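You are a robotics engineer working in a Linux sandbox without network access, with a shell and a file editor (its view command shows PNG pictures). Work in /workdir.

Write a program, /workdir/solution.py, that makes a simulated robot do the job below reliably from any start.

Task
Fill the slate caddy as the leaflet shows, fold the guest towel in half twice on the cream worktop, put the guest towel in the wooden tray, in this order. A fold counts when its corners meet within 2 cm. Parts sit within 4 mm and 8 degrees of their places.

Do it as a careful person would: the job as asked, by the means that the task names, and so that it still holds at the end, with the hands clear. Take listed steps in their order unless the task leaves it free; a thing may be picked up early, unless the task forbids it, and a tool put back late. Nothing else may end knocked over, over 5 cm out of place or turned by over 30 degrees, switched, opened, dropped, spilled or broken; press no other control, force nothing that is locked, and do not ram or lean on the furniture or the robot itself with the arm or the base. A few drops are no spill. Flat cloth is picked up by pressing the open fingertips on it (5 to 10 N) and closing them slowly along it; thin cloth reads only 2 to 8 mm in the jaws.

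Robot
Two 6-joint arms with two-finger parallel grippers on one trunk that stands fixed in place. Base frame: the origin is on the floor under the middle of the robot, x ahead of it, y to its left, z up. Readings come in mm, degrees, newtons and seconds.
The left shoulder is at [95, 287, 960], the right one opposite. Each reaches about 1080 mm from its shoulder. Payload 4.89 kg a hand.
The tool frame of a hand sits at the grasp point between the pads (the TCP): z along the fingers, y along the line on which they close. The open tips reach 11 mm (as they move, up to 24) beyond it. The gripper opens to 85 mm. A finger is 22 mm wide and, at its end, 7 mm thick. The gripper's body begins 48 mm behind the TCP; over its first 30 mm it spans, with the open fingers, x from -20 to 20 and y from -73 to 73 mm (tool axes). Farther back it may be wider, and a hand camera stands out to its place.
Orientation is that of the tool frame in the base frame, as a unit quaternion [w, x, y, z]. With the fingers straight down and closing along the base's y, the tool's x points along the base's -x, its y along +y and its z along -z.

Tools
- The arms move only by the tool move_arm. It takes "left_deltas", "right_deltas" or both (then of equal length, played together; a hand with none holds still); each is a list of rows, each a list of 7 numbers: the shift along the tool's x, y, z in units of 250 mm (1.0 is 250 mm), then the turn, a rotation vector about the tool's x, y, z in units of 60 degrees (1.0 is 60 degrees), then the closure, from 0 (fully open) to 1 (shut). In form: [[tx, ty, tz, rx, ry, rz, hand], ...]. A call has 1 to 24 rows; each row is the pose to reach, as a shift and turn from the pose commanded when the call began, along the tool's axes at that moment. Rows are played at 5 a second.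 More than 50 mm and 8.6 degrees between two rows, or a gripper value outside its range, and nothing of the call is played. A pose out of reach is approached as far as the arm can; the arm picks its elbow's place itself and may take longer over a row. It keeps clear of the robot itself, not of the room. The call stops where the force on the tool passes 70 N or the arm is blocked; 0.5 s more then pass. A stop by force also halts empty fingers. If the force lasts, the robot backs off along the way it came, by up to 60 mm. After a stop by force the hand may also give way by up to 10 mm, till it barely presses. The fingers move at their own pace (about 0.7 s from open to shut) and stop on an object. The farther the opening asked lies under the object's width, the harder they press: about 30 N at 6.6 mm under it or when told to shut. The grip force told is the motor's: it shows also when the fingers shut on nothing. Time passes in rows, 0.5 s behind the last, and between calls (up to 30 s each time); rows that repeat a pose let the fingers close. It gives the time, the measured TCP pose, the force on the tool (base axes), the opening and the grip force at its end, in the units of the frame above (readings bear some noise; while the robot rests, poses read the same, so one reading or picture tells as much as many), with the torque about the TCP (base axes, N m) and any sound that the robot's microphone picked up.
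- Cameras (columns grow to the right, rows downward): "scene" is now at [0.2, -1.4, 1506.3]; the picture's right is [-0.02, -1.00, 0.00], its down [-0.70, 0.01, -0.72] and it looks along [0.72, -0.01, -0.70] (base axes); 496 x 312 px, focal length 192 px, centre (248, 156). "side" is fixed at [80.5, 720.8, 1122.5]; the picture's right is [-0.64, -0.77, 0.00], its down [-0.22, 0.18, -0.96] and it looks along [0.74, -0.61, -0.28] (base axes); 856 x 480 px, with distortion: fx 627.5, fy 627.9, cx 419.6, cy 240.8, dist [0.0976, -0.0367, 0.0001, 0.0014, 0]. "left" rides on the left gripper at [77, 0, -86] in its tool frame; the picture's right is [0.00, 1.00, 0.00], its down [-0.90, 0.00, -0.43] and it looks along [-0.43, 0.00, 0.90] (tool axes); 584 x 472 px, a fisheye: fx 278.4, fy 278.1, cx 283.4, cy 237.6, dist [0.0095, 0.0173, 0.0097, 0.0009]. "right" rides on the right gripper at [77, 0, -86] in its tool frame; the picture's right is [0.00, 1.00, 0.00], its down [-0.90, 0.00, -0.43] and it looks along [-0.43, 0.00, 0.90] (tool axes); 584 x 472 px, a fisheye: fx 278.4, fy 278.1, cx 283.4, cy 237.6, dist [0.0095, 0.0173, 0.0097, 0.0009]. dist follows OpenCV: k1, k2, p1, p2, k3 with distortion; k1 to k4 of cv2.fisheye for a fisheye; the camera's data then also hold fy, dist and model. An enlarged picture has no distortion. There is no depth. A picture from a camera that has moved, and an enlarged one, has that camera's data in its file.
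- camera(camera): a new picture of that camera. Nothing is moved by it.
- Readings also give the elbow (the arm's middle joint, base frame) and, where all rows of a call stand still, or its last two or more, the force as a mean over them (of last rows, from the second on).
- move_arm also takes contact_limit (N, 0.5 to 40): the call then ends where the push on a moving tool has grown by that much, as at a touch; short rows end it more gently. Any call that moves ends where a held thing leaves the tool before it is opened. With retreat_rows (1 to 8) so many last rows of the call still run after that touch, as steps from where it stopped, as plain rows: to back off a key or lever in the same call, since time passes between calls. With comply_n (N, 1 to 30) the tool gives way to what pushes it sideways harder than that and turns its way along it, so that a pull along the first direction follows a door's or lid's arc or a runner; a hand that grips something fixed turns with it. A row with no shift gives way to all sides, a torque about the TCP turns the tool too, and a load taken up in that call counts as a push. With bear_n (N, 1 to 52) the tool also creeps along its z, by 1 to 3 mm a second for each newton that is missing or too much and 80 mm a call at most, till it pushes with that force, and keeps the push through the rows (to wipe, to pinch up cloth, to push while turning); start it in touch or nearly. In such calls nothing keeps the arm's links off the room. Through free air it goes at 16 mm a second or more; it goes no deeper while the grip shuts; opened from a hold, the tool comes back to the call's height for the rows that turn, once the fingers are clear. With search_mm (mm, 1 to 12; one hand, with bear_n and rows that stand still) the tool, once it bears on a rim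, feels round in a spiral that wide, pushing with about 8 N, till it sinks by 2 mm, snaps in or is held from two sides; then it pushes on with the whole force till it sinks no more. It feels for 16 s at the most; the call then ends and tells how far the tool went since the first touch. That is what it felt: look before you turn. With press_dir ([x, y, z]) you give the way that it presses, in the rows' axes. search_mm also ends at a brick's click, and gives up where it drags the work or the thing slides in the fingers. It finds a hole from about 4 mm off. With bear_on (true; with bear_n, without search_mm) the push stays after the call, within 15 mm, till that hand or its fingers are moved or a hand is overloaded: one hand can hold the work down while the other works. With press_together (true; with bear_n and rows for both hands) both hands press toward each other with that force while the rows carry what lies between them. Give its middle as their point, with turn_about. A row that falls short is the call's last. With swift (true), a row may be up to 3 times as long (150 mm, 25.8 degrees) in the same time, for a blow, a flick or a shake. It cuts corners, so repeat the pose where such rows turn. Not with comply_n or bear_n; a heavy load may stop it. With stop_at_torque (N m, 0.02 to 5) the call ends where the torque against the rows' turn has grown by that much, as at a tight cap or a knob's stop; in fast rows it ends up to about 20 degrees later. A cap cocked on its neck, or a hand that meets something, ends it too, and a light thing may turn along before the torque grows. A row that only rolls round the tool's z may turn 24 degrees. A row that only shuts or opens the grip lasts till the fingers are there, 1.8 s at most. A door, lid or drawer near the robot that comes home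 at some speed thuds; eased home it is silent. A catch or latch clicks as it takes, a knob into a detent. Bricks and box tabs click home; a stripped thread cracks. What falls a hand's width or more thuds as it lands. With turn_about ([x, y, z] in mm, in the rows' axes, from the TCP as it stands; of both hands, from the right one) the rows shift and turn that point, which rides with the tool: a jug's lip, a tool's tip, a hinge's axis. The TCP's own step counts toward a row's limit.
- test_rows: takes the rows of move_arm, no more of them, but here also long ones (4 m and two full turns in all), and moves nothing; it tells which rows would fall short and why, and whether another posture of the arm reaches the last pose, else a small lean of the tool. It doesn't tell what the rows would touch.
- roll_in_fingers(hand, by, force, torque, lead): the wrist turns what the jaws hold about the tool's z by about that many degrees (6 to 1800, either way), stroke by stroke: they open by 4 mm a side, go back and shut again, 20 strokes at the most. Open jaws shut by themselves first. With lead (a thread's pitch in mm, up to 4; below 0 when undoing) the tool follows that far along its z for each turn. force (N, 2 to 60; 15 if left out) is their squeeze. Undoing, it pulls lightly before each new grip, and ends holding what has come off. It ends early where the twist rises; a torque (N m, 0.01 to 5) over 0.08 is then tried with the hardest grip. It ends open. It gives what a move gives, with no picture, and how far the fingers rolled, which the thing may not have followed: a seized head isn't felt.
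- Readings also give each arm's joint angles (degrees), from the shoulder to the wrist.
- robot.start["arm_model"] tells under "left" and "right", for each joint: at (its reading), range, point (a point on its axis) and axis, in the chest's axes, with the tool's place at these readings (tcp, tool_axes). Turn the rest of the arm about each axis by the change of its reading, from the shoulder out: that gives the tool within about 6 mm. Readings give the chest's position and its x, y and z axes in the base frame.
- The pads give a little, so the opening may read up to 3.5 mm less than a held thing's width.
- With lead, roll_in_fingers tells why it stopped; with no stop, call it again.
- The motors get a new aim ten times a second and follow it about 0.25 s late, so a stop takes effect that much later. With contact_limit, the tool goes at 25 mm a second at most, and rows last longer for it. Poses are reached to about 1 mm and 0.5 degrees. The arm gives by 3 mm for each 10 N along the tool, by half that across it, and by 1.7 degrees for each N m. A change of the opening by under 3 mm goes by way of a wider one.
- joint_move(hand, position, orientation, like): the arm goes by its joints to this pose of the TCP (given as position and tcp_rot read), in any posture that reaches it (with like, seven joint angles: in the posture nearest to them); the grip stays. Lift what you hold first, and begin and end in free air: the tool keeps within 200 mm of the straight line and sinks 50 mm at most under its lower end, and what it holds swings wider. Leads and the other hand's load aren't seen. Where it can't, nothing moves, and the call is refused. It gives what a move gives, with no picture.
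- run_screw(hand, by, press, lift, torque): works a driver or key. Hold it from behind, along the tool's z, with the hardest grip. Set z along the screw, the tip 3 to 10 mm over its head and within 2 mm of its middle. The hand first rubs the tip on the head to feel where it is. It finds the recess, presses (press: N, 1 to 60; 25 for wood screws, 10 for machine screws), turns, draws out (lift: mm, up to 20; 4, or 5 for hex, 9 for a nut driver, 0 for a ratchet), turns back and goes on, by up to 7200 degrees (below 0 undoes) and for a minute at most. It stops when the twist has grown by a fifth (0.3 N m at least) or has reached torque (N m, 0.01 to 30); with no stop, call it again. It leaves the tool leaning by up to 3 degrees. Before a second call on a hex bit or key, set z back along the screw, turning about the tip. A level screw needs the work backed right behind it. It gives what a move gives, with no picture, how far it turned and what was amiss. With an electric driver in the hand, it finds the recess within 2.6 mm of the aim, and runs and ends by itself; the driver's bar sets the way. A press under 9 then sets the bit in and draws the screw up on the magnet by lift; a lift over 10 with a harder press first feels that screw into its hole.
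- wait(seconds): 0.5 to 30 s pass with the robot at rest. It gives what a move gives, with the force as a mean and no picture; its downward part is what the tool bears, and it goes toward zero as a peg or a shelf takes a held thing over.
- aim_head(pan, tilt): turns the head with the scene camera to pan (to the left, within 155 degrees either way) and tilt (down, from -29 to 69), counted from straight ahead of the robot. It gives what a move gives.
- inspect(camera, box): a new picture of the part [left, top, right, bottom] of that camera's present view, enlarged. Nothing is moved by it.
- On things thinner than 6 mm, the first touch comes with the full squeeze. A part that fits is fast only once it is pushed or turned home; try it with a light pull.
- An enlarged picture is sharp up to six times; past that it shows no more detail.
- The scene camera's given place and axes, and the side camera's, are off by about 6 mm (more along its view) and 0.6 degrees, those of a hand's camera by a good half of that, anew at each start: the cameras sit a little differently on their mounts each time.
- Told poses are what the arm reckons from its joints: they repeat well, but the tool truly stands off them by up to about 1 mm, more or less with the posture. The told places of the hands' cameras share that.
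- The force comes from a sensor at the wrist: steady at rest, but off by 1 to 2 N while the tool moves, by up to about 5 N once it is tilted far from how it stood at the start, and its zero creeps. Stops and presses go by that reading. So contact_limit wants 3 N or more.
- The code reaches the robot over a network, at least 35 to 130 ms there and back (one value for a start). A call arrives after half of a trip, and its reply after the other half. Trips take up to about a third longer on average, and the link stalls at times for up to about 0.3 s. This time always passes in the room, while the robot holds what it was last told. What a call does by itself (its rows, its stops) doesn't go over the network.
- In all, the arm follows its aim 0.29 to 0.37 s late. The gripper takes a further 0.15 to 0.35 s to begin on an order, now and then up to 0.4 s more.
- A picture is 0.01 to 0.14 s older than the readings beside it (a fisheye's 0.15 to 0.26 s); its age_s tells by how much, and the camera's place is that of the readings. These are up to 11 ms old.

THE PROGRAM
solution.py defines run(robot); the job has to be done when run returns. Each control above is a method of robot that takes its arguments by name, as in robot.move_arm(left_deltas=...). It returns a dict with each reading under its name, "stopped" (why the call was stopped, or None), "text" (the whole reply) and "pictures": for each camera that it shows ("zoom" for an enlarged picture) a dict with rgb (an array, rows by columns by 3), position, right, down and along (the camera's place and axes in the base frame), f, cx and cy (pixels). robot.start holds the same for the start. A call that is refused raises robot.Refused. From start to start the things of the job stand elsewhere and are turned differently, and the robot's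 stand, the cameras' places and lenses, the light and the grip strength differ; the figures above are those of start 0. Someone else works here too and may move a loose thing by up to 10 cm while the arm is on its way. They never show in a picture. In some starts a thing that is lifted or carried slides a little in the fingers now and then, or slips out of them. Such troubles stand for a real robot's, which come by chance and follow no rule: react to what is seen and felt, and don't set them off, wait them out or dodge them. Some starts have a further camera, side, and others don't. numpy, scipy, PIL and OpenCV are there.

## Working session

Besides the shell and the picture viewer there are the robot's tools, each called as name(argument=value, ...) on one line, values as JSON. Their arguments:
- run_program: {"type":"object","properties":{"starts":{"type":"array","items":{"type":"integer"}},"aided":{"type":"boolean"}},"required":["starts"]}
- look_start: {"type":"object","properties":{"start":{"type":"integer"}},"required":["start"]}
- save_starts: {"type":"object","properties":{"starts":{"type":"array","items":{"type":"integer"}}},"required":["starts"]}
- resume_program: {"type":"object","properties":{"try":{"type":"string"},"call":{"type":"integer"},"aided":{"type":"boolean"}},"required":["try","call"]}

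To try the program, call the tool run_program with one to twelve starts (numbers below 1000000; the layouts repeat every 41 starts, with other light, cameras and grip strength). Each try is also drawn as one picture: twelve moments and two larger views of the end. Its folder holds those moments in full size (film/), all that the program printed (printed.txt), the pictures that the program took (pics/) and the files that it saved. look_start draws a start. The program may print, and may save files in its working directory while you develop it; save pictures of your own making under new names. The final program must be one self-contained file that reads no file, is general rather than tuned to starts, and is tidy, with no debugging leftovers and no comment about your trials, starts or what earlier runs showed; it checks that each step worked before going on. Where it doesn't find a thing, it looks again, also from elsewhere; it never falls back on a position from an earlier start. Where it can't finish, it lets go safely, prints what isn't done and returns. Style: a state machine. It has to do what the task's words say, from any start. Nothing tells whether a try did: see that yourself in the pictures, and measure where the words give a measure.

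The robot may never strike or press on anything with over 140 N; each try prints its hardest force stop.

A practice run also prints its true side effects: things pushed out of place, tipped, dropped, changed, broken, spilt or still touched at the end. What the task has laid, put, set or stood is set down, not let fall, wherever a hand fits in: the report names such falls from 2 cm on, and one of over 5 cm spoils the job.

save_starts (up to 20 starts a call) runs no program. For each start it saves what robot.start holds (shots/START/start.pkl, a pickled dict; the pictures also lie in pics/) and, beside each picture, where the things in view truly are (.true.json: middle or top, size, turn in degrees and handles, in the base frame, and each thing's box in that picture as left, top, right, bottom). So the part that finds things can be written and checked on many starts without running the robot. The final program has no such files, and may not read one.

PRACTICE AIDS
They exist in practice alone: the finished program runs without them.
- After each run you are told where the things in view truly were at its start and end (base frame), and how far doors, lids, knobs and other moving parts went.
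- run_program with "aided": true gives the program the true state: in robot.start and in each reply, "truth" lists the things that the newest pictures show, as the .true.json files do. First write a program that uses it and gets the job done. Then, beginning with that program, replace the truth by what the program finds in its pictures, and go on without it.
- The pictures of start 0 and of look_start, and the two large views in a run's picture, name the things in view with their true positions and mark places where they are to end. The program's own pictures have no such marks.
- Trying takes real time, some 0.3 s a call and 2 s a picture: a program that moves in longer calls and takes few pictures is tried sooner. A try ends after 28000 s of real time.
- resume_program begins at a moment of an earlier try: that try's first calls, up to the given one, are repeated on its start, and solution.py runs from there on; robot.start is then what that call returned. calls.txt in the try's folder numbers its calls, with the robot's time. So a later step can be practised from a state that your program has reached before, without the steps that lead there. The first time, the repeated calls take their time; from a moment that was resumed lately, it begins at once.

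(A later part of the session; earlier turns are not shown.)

```bash
cd /workdir/dev; cat a_base.py b_view.py
```

```text
from collections import Counter
from copy import copy
from functools import cached_property
from itertools import permutations

import cv2
import numpy as np
from scipy import ndimage
from scipy.optimize import least_squares
from scipy.spatial.distance import cdist
from scipy.spatial.transform import Rotation

HANDS = ("left", "right")
UP = np.array([0.0, 0.0, 1.0])


class Trouble(Exception):
    """A step did not work."""


def unit(v):
    v = np.asarray(v, float)
    return v / max(np.linalg.norm(v), 1e-9)


def dist(a, b):
    return float(np.linalg.norm(np.asarray(a, float) - np.asarray(b, float)))


def heading(degrees):
    return np.array([np.cos(np.radians(degrees)), np.sin(np.radians(degrees))])


def bearing(v):
    return float(np.degrees(np.arctan2(v[1], v[0])))


def wrap(angle, period=360.0):
    return (angle + period / 2) % period - period / 2


def across(v):
    return np.array([-v[1], v[0]])


def at(xy, z):
    return np.array([xy[0], xy[1], z], float)


def turn(rotvec_degrees):
    return Rotation.from_rotvec(np.asarray(rotvec_degrees, float), degrees=True).as_matrix()


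def spin(degrees):
    c, s = heading(degrees)
    return np.array([[c, -s, 0], [s, c, 0], [0, 0, 1.0]])


# ----------------------------------------------------------------------------
# Poses and kinematics
# ----------------------------------------------------------------------------

FINGERS_DOWN = np.diag([-1.0, 1.0, -1.0])
ARM_BASE = {"left": np.array([60.0, 420.0, 960.0]), "right": np.array([60.0, -420.0, 960.0])}
INWARD = {"left": -1.0, "right": 1.0}
UPPER_ARM, FOREARM, WRIST_SIDE, WRIST_OUT, WRIST_TO_TCP = 425.0, 392.1, 133.3, 99.7, 242.0
CAMERA_ON_HAND = np.array([77.0, 0.0, -86.0])
FULL_OPENING = 85.0


class Pose:
    """A place of the TCP with the fingers' direction and opening.

    The fingers point down and are turned by yaw (at 0 they close along y and the hand's
    camera looks ahead); then they lean toward the level vector lean by its length in degrees.
    """

    def __init__(self, p, yaw=0.0, lean=(0.0, 0.0), gap=FULL_OPENING):
        self.p = np.array(p, float)
        self.yaw = float(yaw)
        self.lean = np.array(lean, float)
        self.gap = float(gap)

    @classmethod
    def from_matrix(cls, p, matrix, gap=FULL_OPENING):
        z = matrix[:, 2]
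        lean = unit(z[:2]) * np.degrees(np.arccos(np.clip(-z[2], -1, 1)))
        level = turn([lean[1], -lean[0], 0]).T @ matrix
        return cls(p, bearing(-level[:, 0]), lean, gap)

    @property
    def R(self):
        return turn([self.lean[1], -self.lean[0], 0]) @ spin(self.yaw) @ FINGERS_DOWN

    @property
    def slant(self):
        return float(np.linalg.norm(self.lean))

    def but(self, **changes):
        values = dict(p=self.p, yaw=self.yaw, lean=self.lean, gap=self.gap)
        values.update(changes)
        return Pose(**values)

    def moved(self, shift):
        return self.but(p=self.p + shift)

    def backed(self, length):
        return self.moved(-length * self.R[:, 2])

    def lifted(self, z):
        return self.but(p=at(self.p, z))

    def toward(self, other, t):
        return Pose(self.p + (other.p - self.p) * t, self.yaw + (other.yaw - self.yaw) * t,
                    self.lean + (other.lean - self.lean) * t, self.gap + (other.gap - self.gap) * t)


def outward(hand, p):
    """The direction, in degrees, in which the arm lies when its hand is over p."""
    d = np.asarray(p)[:2] - ARM_BASE[hand][:2]
    side = np.arcsin(min(1.0, WRIST_SIDE / np.linalg.norm(d)))
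    return bearing(d) - INWARD[hand] * np.degrees(side)


def unwound(hand, p, yaw, period=360.0):
    """The equivalent yaw that twists the wrist least."""
    middle = outward(hand, p)
    return middle + wrap(yaw - middle, period)


def posture(hand, pose, spare=8.0):
    """The arm's joints in the base frame (elbow and three at the wrist), or None out of reach."""
    R, base = pose.R, ARM_BASE[hand]
    z = R[:, 2]
    wrist3 = pose.p - WRIST_TO_TCP * z
    if dist(wrist3[:2], base[:2]) < 2 * WRIST_SIDE:
        return None
    u = at(heading(outward(hand, wrist3)), 0)
    n = at(across(u), 0)
    if abs(z @ n) > 0.94:
        return None
    axis = unit(np.cross(z, n))
    wrist2 = wrist3 - WRIST_OUT * axis
    wrist1 = wrist2 - INWARD[hand] * WRIST_SIDE * n
    r, h = (wrist1 - base) @ u, wrist1[2] - base[2]
    span = np.hypot(r, h)
    if not 200 < span < UPPER_ARM + FOREARM - spare:
        return None
    roll = np.degrees(np.arctan2(np.cross(axis, -R[:, 0]) @ z, -axis @ R[:, 0]))
    if abs(roll) > 168 or abs(pose.yaw - outward(hand, wrist3) + roll) > 90:
        return None
    rise = np.arctan2(h, r) + np.arccos((span ** 2 + UPPER_ARM ** 2 - FOREARM ** 2) / (2 * span * UPPER_ARM))
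    elbow = base + UPPER_ARM * (np.cos(rise) * u + np.sin(rise) * UP)
    forearm = np.degrees(np.arctan2((wrist1 - elbow) @ u, (wrist1 - elbow)[2])) % 360
    if forearm + np.degrees(np.arctan2(axis[2], axis @ u)) > 269:
        return None
    return elbow, wrist1, wrist2, wrist3


def reachable(hand, *poses, spare=8.0):
    return all(posture(hand, pose, spare) is not None for pose in poses)


def within_reach(hand, pose, spare=10.0):
    """The pose, leant as little as it takes to reach it: outward, unless its fingers lie level, or else downward."""
    ways = [heading(outward(hand, pose.p))] * (pose.slant < 62) + [-unit(pose.lean)]
    for way in ways:
        for tilt in range(0, 62, 2):
            leant = pose.but(lean=pose.lean + way * tilt)
            if reachable(hand, leant, spare=spare):
                return leant
    raise Trouble(f"the {hand} hand does not reach {pose.p.round()}")


def limbs(hand, pose):
    """Balls (middles and radii) that cover the hand, the wrist and the forearm."""
    joints = posture(hand, pose, spare=0.0)
    if joints is None:
        return None
    elbow, wrist1, wrist2, wrist3 = joints
    x, y, z = pose.R.T
    half = pose.gap / 2 + 6
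    rods = [(pose.p + 12 * z + side * half * y, pose.p - 45 * z + side * half * y, 13) for side in (-1, 1)]
    rods += [(pose.p - 70 * z - 52 * y, pose.p - 70 * z + 52 * y, 22),
             (pose.p - 105 * z, wrist3 - 20 * z, 45),
             (pose.p - 115 * z, pose.p + pose.R @ CAMERA_ON_HAND, 22),
             (wrist3, wrist2 + 20 * unit(wrist2 - wrist3), 48),
             (wrist2, wrist1 + 20 * unit(wrist1 - wrist2), 48),
             (wrist1, elbow, 48)]
    middles = np.concatenate([np.linspace(a, b, 10) for a, b, _ in rods])
    return middles, np.repeat([radius for _, _, radius in rods], 10)


def clearance(left, right):
    """The room between the two arms at these poses; negative if they meet or do not reach."""
    a, b = limbs("left", left), limbs("right", right)
    if a is None or b is None:
        return -100.0
    return float((np.linalg.norm(a[0][:, None] - b[0][None], axis=2) - a[1][:, None] - b[1][None]).min())


def tip_length(gap):
    """How far the fingertips stand out beyond the TCP at this opening."""
    return float(np.interp(gap, [0, 20, 35, 51, 68, 85], [24.3, 23.9, 22.8, 20.5, 16.7, 11.0]))


# ----------------------------------------------------------------------------
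# Moving
# ----------------------------------------------------------------------------

class Arms:
    """Turns poses in the base frame into the robot's rows and keeps its latest readings."""

    def __init__(self, robot):
        self.robot = robot
        self.readings = robot.start
        self.aim = {}
        for hand in HANDS:
            squeezing = self.readings[hand + "_finger_force"] > 3
            self.aim[hand] = self.measured(hand).but(gap=0 if squeezing else min(self.width(hand), FULL_OPENING))

    def measured(self, hand):
        w, x, y, z = self.readings[hand + "_tcp_rot"]
        pose = Pose.from_matrix(self.readings[hand + "_position"], Rotation.from_quat([x, y, z, w]).as_matrix())
        return pose.but(yaw=unwound(hand, pose.p, pose.yaw), gap=self.width(hand))

    def width(self, hand):
        return self.readings[hand + "_grip_width"]

    def force(self, hand):
        return np.array(self.readings[hand + "_force"])

    def wait(self, seconds):
        self.readings = self.robot.wait(seconds=seconds)

    def is_off(self, hand):
        pose, aim = self.measured(hand), self.aim[hand]
        return dist(pose.p, aim.p) > 25 or Rotation.from_matrix(pose.R.T @ aim.R).magnitude() > 0.12

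    def resync(self, hand):
        """Takes the measured pose as the one from which the next rows count."""
        pose, old = self.measured(hand), self.aim[hand]
        self.aim[hand] = pose.but(yaw=old.yaw + wrap(pose.yaw - old.yaw), gap=old.gap)

    def play(self, rows, **options):
        """Plays lists of poses, one pose a row. Returns why it was stopped, or None."""
        count = max(len(poses) for poses in rows.values())
        rows = {hand: poses + poses[-1:] * (count - len(poses)) for hand, poses in rows.items()}
        for first in range(0, count, 24):
            deltas = {}
            for hand, poses in rows.items():
                origin, back = self.aim[hand].p, self.aim[hand].R.T
                deltas[hand + "_deltas"] = [
                    [*(back @ (pose.p - origin) / 250).tolist(),
                     *(Rotation.from_matrix(back @ pose.R).as_rotvec(degrees=True) / 60).tolist(),
                     float(np.clip(1 - pose.gap / FULL_OPENING, 0, 1))] for pose in poses[first:first + 24]]
            self.readings = self.robot.move_arm(**deltas, **options)
            stopped = self.readings["stopped"]
            yielding = "bear_n" in options
            short = False
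            for hand, poses in rows.items():
                self.aim[hand] = poses[first:first + 24][-1]
                short |= self.is_off(hand) and not (stopped or yielding)
                self.resync(hand)
            if short:
                note('SHORT',self.readings['text'][:330]) #dev
                raise Trouble("an arm fell short of its pose")
            if stopped:
                return stopped
        return None

    def move(self, goals, step=46.0, rows=1, hold=0, **options):
        """Moves hands together along straight legs; goals holds a pose or a list of poses for each hand."""
        legs = {hand: [self.aim[hand]] + (way if isinstance(way, list) else [way]) for hand, way in goals.items()}
        count = max(len(way) for way in legs.values())
        legs = {hand: way + way[-1:] * (count - len(way)) for hand, way in legs.items()}
        played = {hand: [] for hand in legs}
        for k in range(1, count):
            n = rows
            for way in legs.values():
                a, b = way[k - 1], way[k]
                angle = np.hypot(b.yaw - a.yaw, dist(a.lean, b.lean))
                n = max(n, int(np.ceil(dist(a.p, b.p) / step)), int(np.ceil(angle / 7.5)))
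            for hand, way in legs.items():
                played[hand] += [way[k - 1].toward(way[k], j / n) for j in range(1, n + 1)]
        return self.play({hand: poses + poses[-1:] * hold for hand, poses in played.items()}, **options)


# ----------------------------------------------------------------------------
# Cameras
# ----------------------------------------------------------------------------
TABLE_Z = 740.0
WORK_AREA = np.array([[540.0, -640.0], [1250.0, 820.0]])

# Each colour as log(red / green) and log(blue / green), less those of the worktop.
TINTS = {"dental kit": (-0.53, -0.33), "soap": (0.0, -0.03), "shower gel": (-0.95, 0.03),
         "lotion": (0.35, 0.12), "conditioner": (0.26, 0.62), "shampoo": (0.2, -0.95),
         "caddy": (-0.08, 0.13), "leaflet": (-0.08, 0.13), "tray": (0.37, -0.34),
         "towel": (-0.35, 0.33), "worktop": (0.0, 0.0)}


class Camera:
    """What is learnt of a camera: how it is shifted and turned on its mount, and the worktop's colour in it."""

    def __init__(self):
        self.error = np.zeros(6)
        self.white = None


class View:
    """A picture with its camera, the arms as screens before it, and the area (two corners) where things can be."""

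    def __init__(self, camera, picture, screens=(), area=WORK_AREA):
        self.camera, self.screens, self.area = camera, list(screens), area
        self.rgb = picture["rgb"]
        self.told_origin = np.array(picture["position"], float)
        along = unit(picture["along"])
        right = unit(np.cross(picture["down"], along))
        self.told_axes = np.column_stack([right, np.cross(along, right), along])
        self.focal = np.array([picture["f"], picture.get("fy", picture["f"])])
        self.middle = np.array([picture["cx"], picture["cy"]]) - 0.5
        self.fisheye = np.array(picture["dist"][:4]) if picture.get("model") == "fisheye" else None
        self.size = np.array(self.rgb.shape[1::-1])
        self.smooth = cv2.GaussianBlur(self.rgb.astype(np.float32), (0, 0), 0.7)
        if camera.white is None:
            camera.white = self.worktop_colour()

    def worktop_colour(self):
        """The commonest colour among the lighter ones on the worktop."""
        pixels = self.project(np.mgrid[660:950:8, -500:550:8, TABLE_Z:TABLE_Z + 1].reshape(3, -1).T)
        colours = self.sample(pixels[self.shows(pixels)]) + 4
        green = np.percentile(colours[:, 1], 60)
        colours = colours[colours[:, 1] > 0.8 * green]
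        return np.median(colours / colours[:, 1:2], axis=0) * green - 4

    @property
    def origin(self):
        return self.told_origin + self.told_axes @ self.camera.error[:3]

    @property
    def axes(self):
        return self.told_axes @ turn(self.camera.error[3:])

    def bent(self, angle):
        return angle * (1 + sum(k * angle ** (2 * i + 2) for i, k in enumerate(self.fisheye)))

    def project(self, points):
        v = (np.asarray(points, float) - self.origin) @ self.axes
        if self.fisheye is None:
            flat = v[..., :2] / np.maximum(v[..., 2:], 1.0)
        else:
            off = np.linalg.norm(v[..., :2], axis=-1, keepdims=True) + 1e-9
            flat = v[..., :2] / off * self.bent(np.arctan2(off, v[..., 2:]))
        return flat * self.focal + self.middle

    def rays(self, pixels):
        flat = (np.asarray(pixels, float) - self.middle) / self.focal
        off = np.linalg.norm(flat, axis=-1, keepdims=True) + 1e-9
        if self.fisheye is None:
            angle = np.arctan(off)
        else:
            angles = np.linspace(0, 1.6, 400)
            angle = np.interp(off, self.bent(angles), angles)
        return np.concatenate([flat / off * np.sin(angle), np.cos(angle)], axis=-1) @ self.axes.T

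    def on_level(self, pixels, z):
        """Where these pixels lie if they are at the height z."""
        rays = self.rays(pixels)
        return self.origin + rays * (z - self.origin[2]) / np.minimum(rays[..., 2:], -1e-3)

    def shows(self, pixels, margin=3.0):
        inside = np.all((pixels > margin) & (pixels < self.size - 1 - margin), axis=-1)
        if self.fisheye is not None:
            inside &= np.linalg.norm((pixels - self.middle) / self.focal, axis=-1) < 1.05
        return inside

    def sample(self, pixels, image=None):
        image = self.smooth if image is None else image
        flat = np.asarray(pixels, np.float32).reshape(-1, 2)
        padded = np.resize(flat, (-(-len(flat) // 512) or 1, 512, 2))
        values = cv2.remap(image, padded, None, cv2.INTER_LINEAR, borderMode=cv2.BORDER_REPLICATE)
        return values.reshape(-1, *image.shape[2:])[:len(flat)].reshape(*np.shape(pixels)[:-1], *image.shape[2:])

    def grain(self, p):
        """The size of a pixel at this place, in mm."""
        return dist(p, self.origin) / self.focal[0]

    @cached_property
    def tints(self):
        """Each pixel's two tints, and the log of its brightness against the worktop's."""
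        logs = np.log((cv2.GaussianBlur(self.smooth, (0, 0), 0.7) + 4) / (self.camera.white + 4))
        return np.dstack([logs[..., 0] - logs[..., 1], logs[..., 2] - logs[..., 1], logs.mean(axis=2)])

    def coloured(self, name):
        """The pixels that have this thing's colour."""
        tint, light = np.array(TINTS[name]), self.tints[..., 2]
        strength = np.linalg.norm(tint)
        if name == "worktop":
            return np.all(np.abs(self.tints[..., :2]) < (0.035, 0.05), axis=2) & (light > -0.4)
        if name == "soap":
            return np.all(np.abs(self.tints[..., :2] - tint) < (0.07, 0.09), axis=2) & (light > -1.0)
        along, aside = self.tints[..., :2] @ unit(tint), np.abs(self.tints[..., :2] @ across(unit(tint)))
        if strength < 0.2:
            return (along > 0.04) & (along < 0.24) & (aside < 0.08) & (light < -0.3)
        return (along > min(0.55 * strength, 0.25)) & (aside < 0.02 + 0.25 * along) & (light > -2.0)

    def past_arms(self, overhang):
        """The pixels that look past the arms at the area where things can be, or so far before its front."""
        pixels = np.mgrid[2:self.size[1]:4, 2:self.size[0]:4][::-1].transpose(1, 2, 0)
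        spots = self.on_level(pixels, TABLE_Z + 5)
        low, high = self.area[0] - (overhang, 0), self.area[1]
        mask = self.shows(pixels) & np.all((spots[..., :2] > low) & (spots[..., :2] < high), axis=2)
        for screen in self.screens:
            mask[mask] = ~screen.hides(self.origin, spots[mask])
        return cv2.resize(mask.astype(np.uint8), tuple(self.size), interpolation=cv2.INTER_NEAREST) > 0

    @cached_property
    def work_area(self):
        return self.past_arms(0.0)

    @cached_property
    def edge_field(self):
        """The sharp edges as vectors of twice their angle, nearly 1 long where they stand out of the grain."""
        logs = np.log(self.smooth + 25)
        logs -= cv2.GaussianBlur(logs, (0, 0), 3.5)
        gx, gy = (cv2.Sobel(logs, cv2.CV_32F, *order) / 8 for order in ((1, 0), (0, 1)))
        field = np.dstack([(gx * gx - gy * gy).mean(axis=2), (2 * gx * gy).mean(axis=2)])
        field = cv2.GaussianBlur(field, (0, 0), 0.8)
        power = np.linalg.norm(field, axis=2, keepdims=True)
        return (field / (power + 10 * np.percentile(power[self.rgb.min(axis=2) > 30], 35) + 1e-6)).astype(np.float32)
```

```bash
cd /workdir/dev; cat f_grip.py g_caddy.py
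```

```text
# ----------------------------------------------------------------------------
# Choosing how to hold a part
# ----------------------------------------------------------------------------

HOVER = 85.0
TRAVEL_Z = 925.0


def hand_points(pose):
    """Points on the outside of the fingers, the gripper's body and its camera."""
    half = pose.gap / 2
    points = [(a * wide, side * (half + b * thick), z)
              for z, wide, thick in ((tip_length(pose.gap), 11, 7), (8, 11, 8), (-4, 11, 10), (-16, 11, 16),
                                     (-30, 14, 26), (-48, 20, 33))
              for a in (-1, 0, 1) for b in (0, 0.5, 1) for side in (-1, 1)]
    points += [(x, y, z) for x in (-20, 20) for y in range(-60, 61, 20) for z in (-48, -75)]
    points += [(*(42 * heading(angle)), z) for angle in range(0, 360, 30) for z in (-90, -130, -170)]
    points += [CAMERA_ON_HAND + (x, y, z) for x in (-20, 0, 20) for y in (-20, 0, 20) for z in (-20, 8)]
    return np.array(points) @ pose.R.T + pose.p


def room_for(pose, things):
    """The least distance from the hand to the worktop and to these things."""
    points = hand_points(pose)
    return min([points[:, 2].min() - TABLE_Z] + [thing.room(points).min() for thing in things])


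class Grip:
    """How a part lies in the hand: its foot p and its axes R in the tool's frame."""

    def __init__(self, part, height, pitch, flat=False):
        self.R = (spin(90 * flat) @ turn([0, pitch, 0]) @ FINGERS_DOWN).T
        self.p = -self.R @ (UP * height)
        self.width = part.size[0 if flat else 1]

    def hand_pose(self, hand, p, R):
        """The pose at which the hand holds the part with its foot at p and with the axes R."""
        tool = R @ self.R.T
        pose = Pose.from_matrix(p - tool @ self.p, tool, min(self.width + 17, FULL_OPENING))
        return pose.but(yaw=unwound(hand, pose.p, pose.yaw))

    def carry(self, part, pose):
        part.p, part.R = pose.p + pose.R @ self.p, pose.R @ self.R


def like_axes(part, R):
    """The axes that leave the part looking as it does with R."""
    return [R @ spin(twist) for twist in range(0, 360, 15 if isinstance(part, Bottle) else 180)]


def best_axes(hand, grip, p, choices, things):
    """Of these axes for a part at p, those at which the hand is most at ease: (cost, axes)."""
    best = (np.inf, None)
    for R in choices:
        pose = grip.hand_pose(hand, p, R)
        cost = np.linalg.norm(pose.lean) / 8 + (abs(pose.yaw - outward(hand, pose.p)) / 100) ** 2
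        if cost < best[0] and abs(pose.R[2, 1]) < 0.05 and reachable(hand, pose, pose.moved(UP * HOVER)):
            room = min(room_for(pose.moved(UP * rise), things) for rise in (0, 20, 40))
            cost += max(0.0, 9 - room) ** 2 / 8
            if room > 2.5 and cost < best[0]:
                best = (cost, R)
    return best


def plan_grip(hand, part, goal, goal_choices, things, flat=False):
    """The best way to take the part to the goal: (cost, grip, its axes here)."""
    best = (np.inf, None, None)
    high, low = min(part.size[2] - 8, 56.0), min(part.size[2] - 16, 48.0)
    for pitch in sorted(range(-90, 91, 5), key=abs):
        for height in (high, low):
            extra = 0.5 * (height == low)
            if abs(pitch) / 8 + extra >= best[0]:
                continue
            grip = Grip(part, height, pitch, flat)
            there, _ = best_axes(hand, grip, goal, goal_choices, things)
            if there + extra < best[0]:
                here, axes = best_axes(hand, grip, part.p, like_axes(part, part.R), things)
                if here + there + extra < best[0]:
                    best = (here + there + extra, grip, axes)
    return best


# ----------------------------------------------------------------------------
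# States: surveying the worktop and filling the caddy
# ----------------------------------------------------------------------------

PARK = {"left": Pose([300, 740, 1060], 50), "right": Pose([330, -660, 1060], -30)}
READY = {"left": Pose([540, 300, 1060]), "right": Pose([540, -300, 1060])}
FILLER = "left"


class Scene:
    """What is known of the things, and the means to learn more and to move."""

    def __init__(self, robot):
        self.robot, self.arms = robot, Arms(robot)
        self.eyes = Eyes(robot, self.arms)
        self.caddy, self.tray, self.leaflet, self.worktop = Caddy(), Tray(), Leaflet(), Worktop()
        self.parts = [Thing("dental kit", (18, 30, 85), 0.5), Thing("soap", (24, 46, 60), 1.5),
                      *map(Bottle, ("shower gel", "lotion", "conditioner", "shampoo"))]
        self.seated = []
        self.cloth = np.zeros((1, 3))
        self.surveyed, self.folds, self.stowed = False, 0, False

    def things(self, *but):
        """The rigid things whose places are known."""
        return [thing for thing in (self.caddy, self.tray, self.leaflet, *self.parts)
                if thing.p is not None and thing not in but]

    def seat(self, part):
        """Where the part's foot belongs."""
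        return self.caddy.world(self.caddy.seat(self.parts.index(part)))

    def settle_seated(self):
        self.caddy.fill({self.parts.index(part): part for part in self.seated})
        for part in self.seated:
            part.p, part.R = self.seat(part), self.caddy.R

    def track_caddy(self, views):
        """Seeks the caddy in views that show most of it."""
        trust = track(views, self.caddy, self.things(*self.seated))
        self.settle_seated()
        note('track caddy',trust,S.err(self.caddy)) #dev
        return trust > SURE

    def follow_caddy(self, view):
        """Measures the caddy in a close view. Returns whether it is still about where it was."""
        before = self.caddy.p, self.caddy.R
        trust = follow([view], self.caddy, self.things(*self.seated), least=0.1)
        note(' caddy',trust,'moved',dist(before[0],self.caddy.p),S.err(self.caddy)) #dev
        if trust < 0.88:
            self.caddy.p, self.caddy.R = before
        self.settle_seated()
        return trust >= 0.88

    def travel(self, goals, z=TRAVEL_Z, **options):
        """Moves hands to their goals over the tops of the things, and lets them come to rest."""
        ways = {}
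        for hand, goal in goals.items():
            now = self.arms.aim[hand]
            ways[hand] = [within_reach(hand, pose.lifted(max(pose.p[2], z))) for pose in (now, goal)] + [goal]
        stopped = self.arms.move(ways, hold=2, **options)
        if stopped:
            raise Trouble(stopped)

    def park(self, *hands):
        """Takes the hands out of the head's view; one that slants first backs off and rights itself."""
        for hand in hands or HANDS:
            now = self.arms.aim[hand]
            if now.slant > 45:
                way = [within_reach(hand, now.backed(45).lifted(max(z, now.backed(45).p[2]))) for z in (0, 880)]
                self.arms.move({hand: way + [READY[hand].but(gap=now.gap)]}, step=30)
        self.travel({hand: PARK[hand].but(gap=self.arms.aim[hand].gap) for hand in hands or HANDS}, z=1000)


class Survey(Scene):
    def overlook(self):
        """Looks over the whole worktop with the head and finds the caddy and the tray again. Returns the view."""
        self.park()
        view = self.eyes.worktop()
        S.keep('stock',view) #dev
        track([view], self.tray, self.things())
        if not self.track_caddy([view]):
            self.look_around(self.caddy)
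            self.settle_seated()
            self.park()
        return view

    def survey(self):
        """Finds the caddy and the tray with the head."""
        self.park()
        self.eyes.aim_head(pan=0, tilt=42)
        view = self.eyes.worktop()
        self.eyes.area = worktop_area(view)
        for thing in (self.caddy, self.tray):
            trust = find([view], thing, self.things())
            note('coarse',thing.name,trust,S.err(thing)) #dev
            if trust < 0.35:
                thing.p = None
                self.look_around(thing)
        return self.calibrate_hands

    def look_around(self, thing):
        """Seeks a thing with the hands' cameras, from one place after another."""
        for hand, x, y, yaw in (("left", 760, 480, 0), ("left", 760, 220, 0), ("right", 760, -60, 0),
                                ("right", 760, -360, 0), ("left", 800, 330, 70), ("left", 800, 400, -70)):
            self.park(*(other for other in HANDS if other != hand))
            self.travel({hand: within_reach(hand, Pose([x, y, 1000], yaw))})
            before = thing.p, thing.R
            trust = find([self.eyes.hand(hand)], thing, self.things())
            note('look_around',thing.name,trust,S.err(thing)) #dev
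            if trust > SURE:
                return
            thing.p, thing.R = before
        thing.p = None
        raise Trouble(f"the {thing.name} is nowhere to be seen")

    def calibrate_hands(self):
        """Learns how each hand's camera sits from several views of the caddy or the tray."""
        targets = {"left": self.caddy, "right": self.tray}
        views = {hand: [] for hand in HANDS}
        for dx, dy, z, yaw in ((-10, 0, 1000, 0), (-20, -30, 910, -80), (-10, 0, 930, 0), (-20, 30, 910, 80)):
            self.travel({hand: within_reach(hand, Pose(at(thing.middle[:2] + (dx, dy), z), yaw))
                         for hand, thing in targets.items()}, z=z)
            for hand, thing in targets.items():
                views[hand].append(self.eyes.hand(hand))
                if len(views[hand]) == 1:
                    find(views[hand], thing, self.things())
        for hand, thing in targets.items():
            camera, slide = self.eyes.cameras[hand], slider(thing)

            def place(x):
                slide(x[:3])
                camera.error = x[3:]

            _, matches = fit([(view, thing) for view in views[hand]], place, [4, 4, 1] + [4] * 3 + [0.4] * 3,
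                          (12, 7, 4, 2, 1.5, 1.5))
            note('cal',hand,camera.error,[m.support() for m in matches],S.err(thing)) #dev
            if min(match.support() for match in matches) < LIKELY:
                camera.error = np.zeros(6)
                return self.survey
        self.measure_front(views["left"][:1] + views["right"])
        return self.calibrate_head

    def measure_front(self, views):
        """Finds the worktop's front edge, which shows against the floor from above."""
        def support(x):
            self.worktop.put_front(x)
            return sum(Match(view, self.worktop, 1.5).support() for view in views)

        rough = max(np.arange(-25.0, 60.0, 1.5) + self.eyes.area[0, 0], key=support)
        fit([(view, self.worktop) for view in views], lambda x: self.worktop.put_front(rough + x[0]), [3.0], (2, 1.5))
        self.eyes.area = np.array([[self.worktop.front, self.eyes.area[0, 1]], self.eyes.area[1]])
        note('front',self.worktop.front) #dev

    def calibrate_head(self):
        """Learns how the head's camera sits from what the hands have measured."""
        self.park()
        view, camera = self.eyes.worktop(), self.eyes.cameras["scene"]
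        known = (self.caddy, self.tray)
        places = [(thing.p, thing.R) for thing in known]
        for thing in known:
            find([view], thing, [], thing.R[:, 0])
        seen = view.project(np.vstack([thing.world(thing.inside()) for thing in known]))
        for thing, place in zip(known, places):
            thing.p, thing.R = place
        points, spread = np.vstack([thing.world(thing.inside()) for thing in known]), np.repeat([7.0, 0.6], 3)

        def misfit(x):
            camera.error = x
            return np.r_[(view.project(points) - seen).ravel() / 4, x / spread]

        rough = least_squares(misfit, np.zeros(6)).x
        _, matches = fit([(view, thing) for thing in (*known, self.worktop)],
                      lambda x: setattr(camera, "error", rough + x), spread, (6, 4, 2, 1.5, 1.5))
        note('cal head',camera.error,[m.support() for m in matches]) #dev
        if min(match.support() for match in matches[:2]) < LIKELY:
            camera.error = np.zeros(6)
            return self.survey
        self.read_leaflet(view)
        self.note_parts(view)
        self.surveyed = True
        return self.choose_part

    def read_leaflet(self, view):
        """Puts the bottles in the order that the leaflet's strip shows, counted from the slots."""
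        if find([view], self.leaflet, self.things()) < 0.4:
            self.look_around(self.leaflet)
        close = self.eyes.zoom(self.leaflet.world(self.leaflet.on_sheet(-60, 80)), 420)
        trust = track([close], self.leaflet, self.things())
        around = 7.5 * heading(np.arange(0, 360, 20))
        rings = [self.leaflet.world(self.leaflet.on_sheet(y + around[0], 50.5 + around[1])) for y in Leaflet.RINGS]
        tints = [unit(close.sample(close.project(points), close.tints)[:, :2].mean(axis=0)) for points in rings]
        self.parts[2:] = max(permutations(self.parts[2:]), key=lambda order: sum(
            unit(TINTS[part.name]) @ tint for part, tint in zip(order, tints)))
        note('leaflet',trust,S.err(self.leaflet),[p.name for p in self.parts[2:]],[unit(TINTS[p.name])@t for p,t in zip(self.parts[2:],tints)]) #dev

    def note_parts(self, view):
        """Updates the places of the cloth and of the parts that are not in the caddy; the pale soap comes last."""
        for pixels in patches(view.coloured("towel") & view.work_area)[:1]:
            self.cloth = view.on_level(pixels[::20], TABLE_Z + 15)
        for part in sorted(self.parts, key=lambda part: part.name == "soap"):
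            if part not in self.seated:
                trust = track([view], part, self.things())
                note(' part',part.name,trust,S.err(part)) #dev
                if trust < LIKELY:
                    part.p = None


class Filling(Survey):
    RIM = 20.0
    grip = axes = spot = None

    @property
    def part(self):
        """The part whose turn it is."""
        return next((part for part in self.parts if part not in self.seated), None)

    def take_stock(self):
        self.note_parts(self.overlook())
        return self.choose_part

    def choose_part(self):
        if self.part is None:
            return self.check_caddy
        if self.part.p is None:
            self.look_around(self.part)
        return self.pick_part

    def plan(self):
        """Chooses a grip that takes the part to its seat or, failing that, to a spot from which to take it anew."""
        part, others = self.part, self.things(self.part)
        cost, self.grip, axes = plan_grip(FILLER, part, self.seat(part), like_axes(part, self.caddy.R), others)
        if self.grip is None:
            spot, ways = self.free_spot()
            cost, self.grip, axes = min((plan_grip(FILLER, part, spot, ways, others, flat) for flat in (False, True)),
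                                        key=lambda plan: plan[0])
            note('via spot',spot) #dev
        if self.grip is None:
            raise Trouble(f"there is no way to take the {part.name}")
        pose = self.grip.hand_pose(FILLER, part.p, axes)
        note('plan',part.name,cost,'lean',pose.lean,'yaw',pose.yaw) #dev
        return pose

    def free_spot(self):
        """A spot on the bare worktop, in easy reach and far from the things, and the ways to stand there."""
        (front, _), (_, left) = self.eyes.area
        spots = np.mgrid[front + 70:840:15, 50:left - 80:15, TABLE_Z:TABLE_Z + 1].reshape(3, -1).T
        room = np.min([thing.room(spots) for thing in self.things(self.part)]
                      + [cdist(spots, self.cloth).min(axis=1)], axis=0)
        spot = spots[np.argmax(np.minimum(room, 110) - 0.05 * np.abs(spots[:, 0] - 740))]
        return spot, [spin(outward(FILLER, spot) + yaw) for yaw in range(0, 360, 30)]

    def hover(self):
        """Brings the hand over the part till a picture from there shows it in place. Returns the pose to grip it."""
        part = self.part
        for _ in range(4):
            self.travel({FILLER: self.plan().moved(UP * HOVER)})
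            view, planned = self.eyes.hand(FILLER), part.middle
            trust = track([view], part, self.things())
            note('hover',trust,'moved',dist(part.middle,planned),S.err(part)); S.keep('hover '+part.name,view,trust<0.85 or dist(part.middle,planned)>10) #dev
            if trust < LIKELY:
                break
            if dist(part.middle, planned) < 10:
                pose, now = self.plan(), self.arms.aim[FILLER]
                if dist(pose.p[:2], now.p[:2]) < 10 and abs(pose.yaw - now.yaw) < 35:
                    return pose
        part.p = None
        return None

    def pick_part(self):
        arms, pose = self.arms, self.hover()
        if pose is None:
            return self.take_stock
        arms.move({FILLER: [pose.moved(UP * 70), pose.moved(UP * 58)]})
        if arms.move({FILLER: pose}, contact_limit=4):
            note('pick touched',arms.aim[FILLER].p-pose.p,S.err(self.part)) #dev
            arms.move({FILLER: pose.moved(UP * HOVER)})
            return self.take_stock
        arms.move({FILLER: pose.but(gap=0)})
        note('closed',arms.width(FILLER),arms.force(FILLER),'off',arms.aim[FILLER].p-pose.p,S.err(self.part)) #dev
        if not self.holding():
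            arms.move({FILLER: pose})
            arms.move({FILLER: pose.moved(UP * HOVER)})
            return self.take_stock
        stopped = arms.move({FILLER: [pose.but(gap=0).moved(UP * rise) for rise in (8, HOVER)]}, step=30, hold=1)
        return self.carry_part if self.holding() and not stopped else self.recover_part

    def holding(self):
        return -5 < self.arms.width(FILLER) - self.grip.width < 2.5

    def carried_to(self, p, R):
        return self.grip.hand_pose(FILLER, p, R).but(gap=0)

    def over_seat(self, height):
        return self.carried_to(self.seat(self.part) + UP * height, self.caddy.R @ self.axes)

    def height_over_seat(self):
        self.grip.carry(self.part, self.arms.measured(FILLER))
        return self.part.p[2] - self.seat(self.part)[2]

    def carry_part(self):
        """Takes the held part over its seat, if the grip allows it to go in."""
        part = self.part
        _, R = best_axes(FILLER, self.grip, self.seat(part), like_axes(part, self.caddy.R), self.things(part))
        if R is None:
            return self.stand_part
        self.axes = self.caddy.R.T @ R
        self.travel({FILLER: within_reach(FILLER, self.over_seat(100))})
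        return self.insert_part

    def check_grip(self, view, may_slide=True):
        """Measures how the part lies between the fingers, where it may have slid and turned."""
        part, grip, pose = self.part, self.grip, self.arms.measured(FILLER)
        p, R = grip.p, grip.R
        ways = np.array([np.cross([0, 1, 0], R[:, 2]), [0, 1, 0], R[:, 2]])

        def place(x):
            swing = turn([0, x[3], 0])
            grip.p, grip.R = swing @ (p + x[:3] @ ways), swing @ R
            grip.carry(part, pose)

        def attempt(slide, spread):
            start = np.array([0, 0, slide, 0])
            x, (match,) = refit([(view, part)], lambda x: place(start + x), spread, self.things())
            return match.snugness() + 2 * match.support(), match.support(), start + x

        best = attempt(0.0, (2.0, 0.3, 0.001, 3.0))
        if may_slide:
            slid = max((attempt(slide, (3.0, 0.5, 4.0, 6.0)) for slide in (-3.0, -8.0, -15.0)), key=lambda a: a[0])
            if slid[2][2] < -2.7 and slid[0] > best[0] + 0.1:
                best = slid
        place(best[2])
        note(' in hand',best[2],best[1],best[0],'err',S.err(part)) #dev
        return best[1] > 0.5

    def line_up(self, may_slide=True):
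        """Measures the caddy and the held part. Returns the state that deals with what is amiss, or None."""
        if not self.holding():
            return self.recover_part
        self.grip.carry(self.part, self.arms.measured(FILLER))
        view = self.eyes.hand(FILLER)
        S.keep('insert '+self.part.name,view,True) #dev
        if not self.check_grip(view, may_slide):
            return self.stand_part
        return None if self.follow_caddy(view) else self.seek_caddy

    def seek_caddy(self):
        """Takes the held part out of the head's view and finds the caddy again."""
        (front, _), (_, left) = self.eyes.area
        now = self.arms.aim[FILLER]
        aside = Pose([front + 90, min(left - 70, 620), TRAVEL_Z], 0, (0, 0), now.gap)
        self.travel({FILLER: aside})
        self.grip.carry(self.part, self.arms.measured(FILLER))
        view = self.eyes.worktop()
        S.keep('seek caddy',view) #dev
        if not self.holding():
            return self.recover_part
        return self.carry_part if self.track_caddy([view]) else self.stand_part

    def insert_part(self):
        """Lines the part up by eye and lowers it; from the rim it lines it up anew, and at last it feels its way."""
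        arms = self.arms
        for height in (self.RIM + 14, self.RIM + 3):
            remedy = self.line_up()
            if remedy:
                return remedy
            arms.move({FILLER: self.over_seat(height)}, step=25, hold=2)
        for attempt in range(3):
            arms.move({FILLER: self.over_seat(-7)}, contact_limit=5)
            if attempt and self.height_over_seat() > 7:
                press = (arms.aim[FILLER].R.T @ -UP).tolist()
                arms.move({FILLER: arms.aim[FILLER]}, rows=3, bear_n=8, search_mm=4, press_dir=press)
            height = self.height_over_seat()
            note('down',self.part.p-self.seat(self.part),arms.force(FILLER),S.err(self.part)) #dev
            if height < 7 or not self.holding():
                return self.release_part
            on_rim = abs(height - self.RIM) < 6
            if on_rim:
                self.grip.p = self.grip.p + self.grip.R[:, 2] * (self.RIM - 0.3 - height)
            remedy = self.line_up(may_slide=not on_rim)
            arms.move({FILLER: arms.aim[FILLER].moved(UP * (self.RIM + 3 - min(height, self.RIM)))})
            if remedy:
                return remedy
            arms.move({FILLER: self.over_seat(self.RIM + 3)}, hold=2)
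        return self.stand_part

    def let_go(self):
        pose = self.arms.aim[FILLER].but(gap=min(self.grip.width + 14, FULL_OPENING))
        self.arms.move({FILLER: pose})
        self.arms.move({FILLER: pose.moved(UP * 45)}, step=30)
        self.arms.move({FILLER: within_reach(FILLER, pose.moved(UP * HOVER))}, hold=2)

    def is_seated(self, view, part):
        """Whether the view shows the part upright in its seat."""
        seat, R = self.seat(part), self.caddy.R

        def place(x):
            part.p, part.R = seat + x[:3], turn([x[3], x[4], 0]) @ R

        x, matches = refit([(view, part)], place, (0.5, 0.5, 3.0, 1.0, 1.0), self.things())
        note(' seated?',part.name,x,matches[0].support(),matches[0].share_in_view,likeness(view,part,self.things()),S.err(part)) #dev
        return (matches[0].support() > LIKELY and likeness(view, part, self.things()) > 0.25
                and np.linalg.norm(x[:3]) < 4.5 and np.hypot(*x[3:]) < 6)

    def confirm(self, part):
        """Looks at a seated part from close above, and strikes it off if it does not sit right."""
        view = self.eyes.hand(FILLER)
        S.keep('seated '+part.name,view,False) #dev
        self.follow_caddy(view)
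        if not self.is_seated(view, part):
            self.seated.remove(part)
            part.p = None
        self.settle_seated()
        return part in self.seated

    def release_part(self):
        part = self.part
        self.let_go()
        self.seated.append(part)
        self.settle_seated()
        return self.choose_part if self.confirm(part) else self.take_stock

    def stand_part(self):
        """Stands the part on a free spot, to take it anew."""
        part, (spot, ways) = self.part, self.free_spot()
        _, R = best_axes(FILLER, self.grip, spot, ways, self.things(part))
        if R is None:
            raise Trouble(f"there is no way to put the {part.name} down")
        self.travel({FILLER: self.carried_to(spot + UP * 60, R)})
        if not self.holding():
            return self.recover_part
        self.check_grip(self.eyes.hand(FILLER))
        self.arms.move({FILLER: self.carried_to(spot + UP * 35, R)})
        self.arms.move({FILLER: self.carried_to(spot - UP * 10, R)}, contact_limit=4)
        part.rest(spot[:2], R)
        self.let_go()
        return self.take_stock

    def recover_part(self):
        """Goes on after a mishap: with the part if it is still held, else by looking for it."""
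        self.arms.wait(1.0)
        now = self.arms.aim[FILLER]
        note('RECOVER',self.arms.width(FILLER),self.part and S.err(self.part)) #dev
        self.arms.move({FILLER: within_reach(FILLER, now.lifted(max(now.p[2], 880)))}, step=25)
        return self.carry_part if self.grip and self.holding() and now.gap == 0 else self.take_stock

    def check_caddy(self):
        """Checks each part with the head and, where that leaves a doubt, with the hand's camera."""
        view = self.overlook()
        for part in self.parts:
            good = self.is_seated(view, part)
            self.settle_seated()
            if not good:
                above = at(self.seat(part), 885)
                self.travel({FILLER: within_reach(FILLER, Pose(above, outward(FILLER, above)))})
                if not self.confirm(part):
                    return self.take_stock
        return None if self.stowed else self.examine_towel
```

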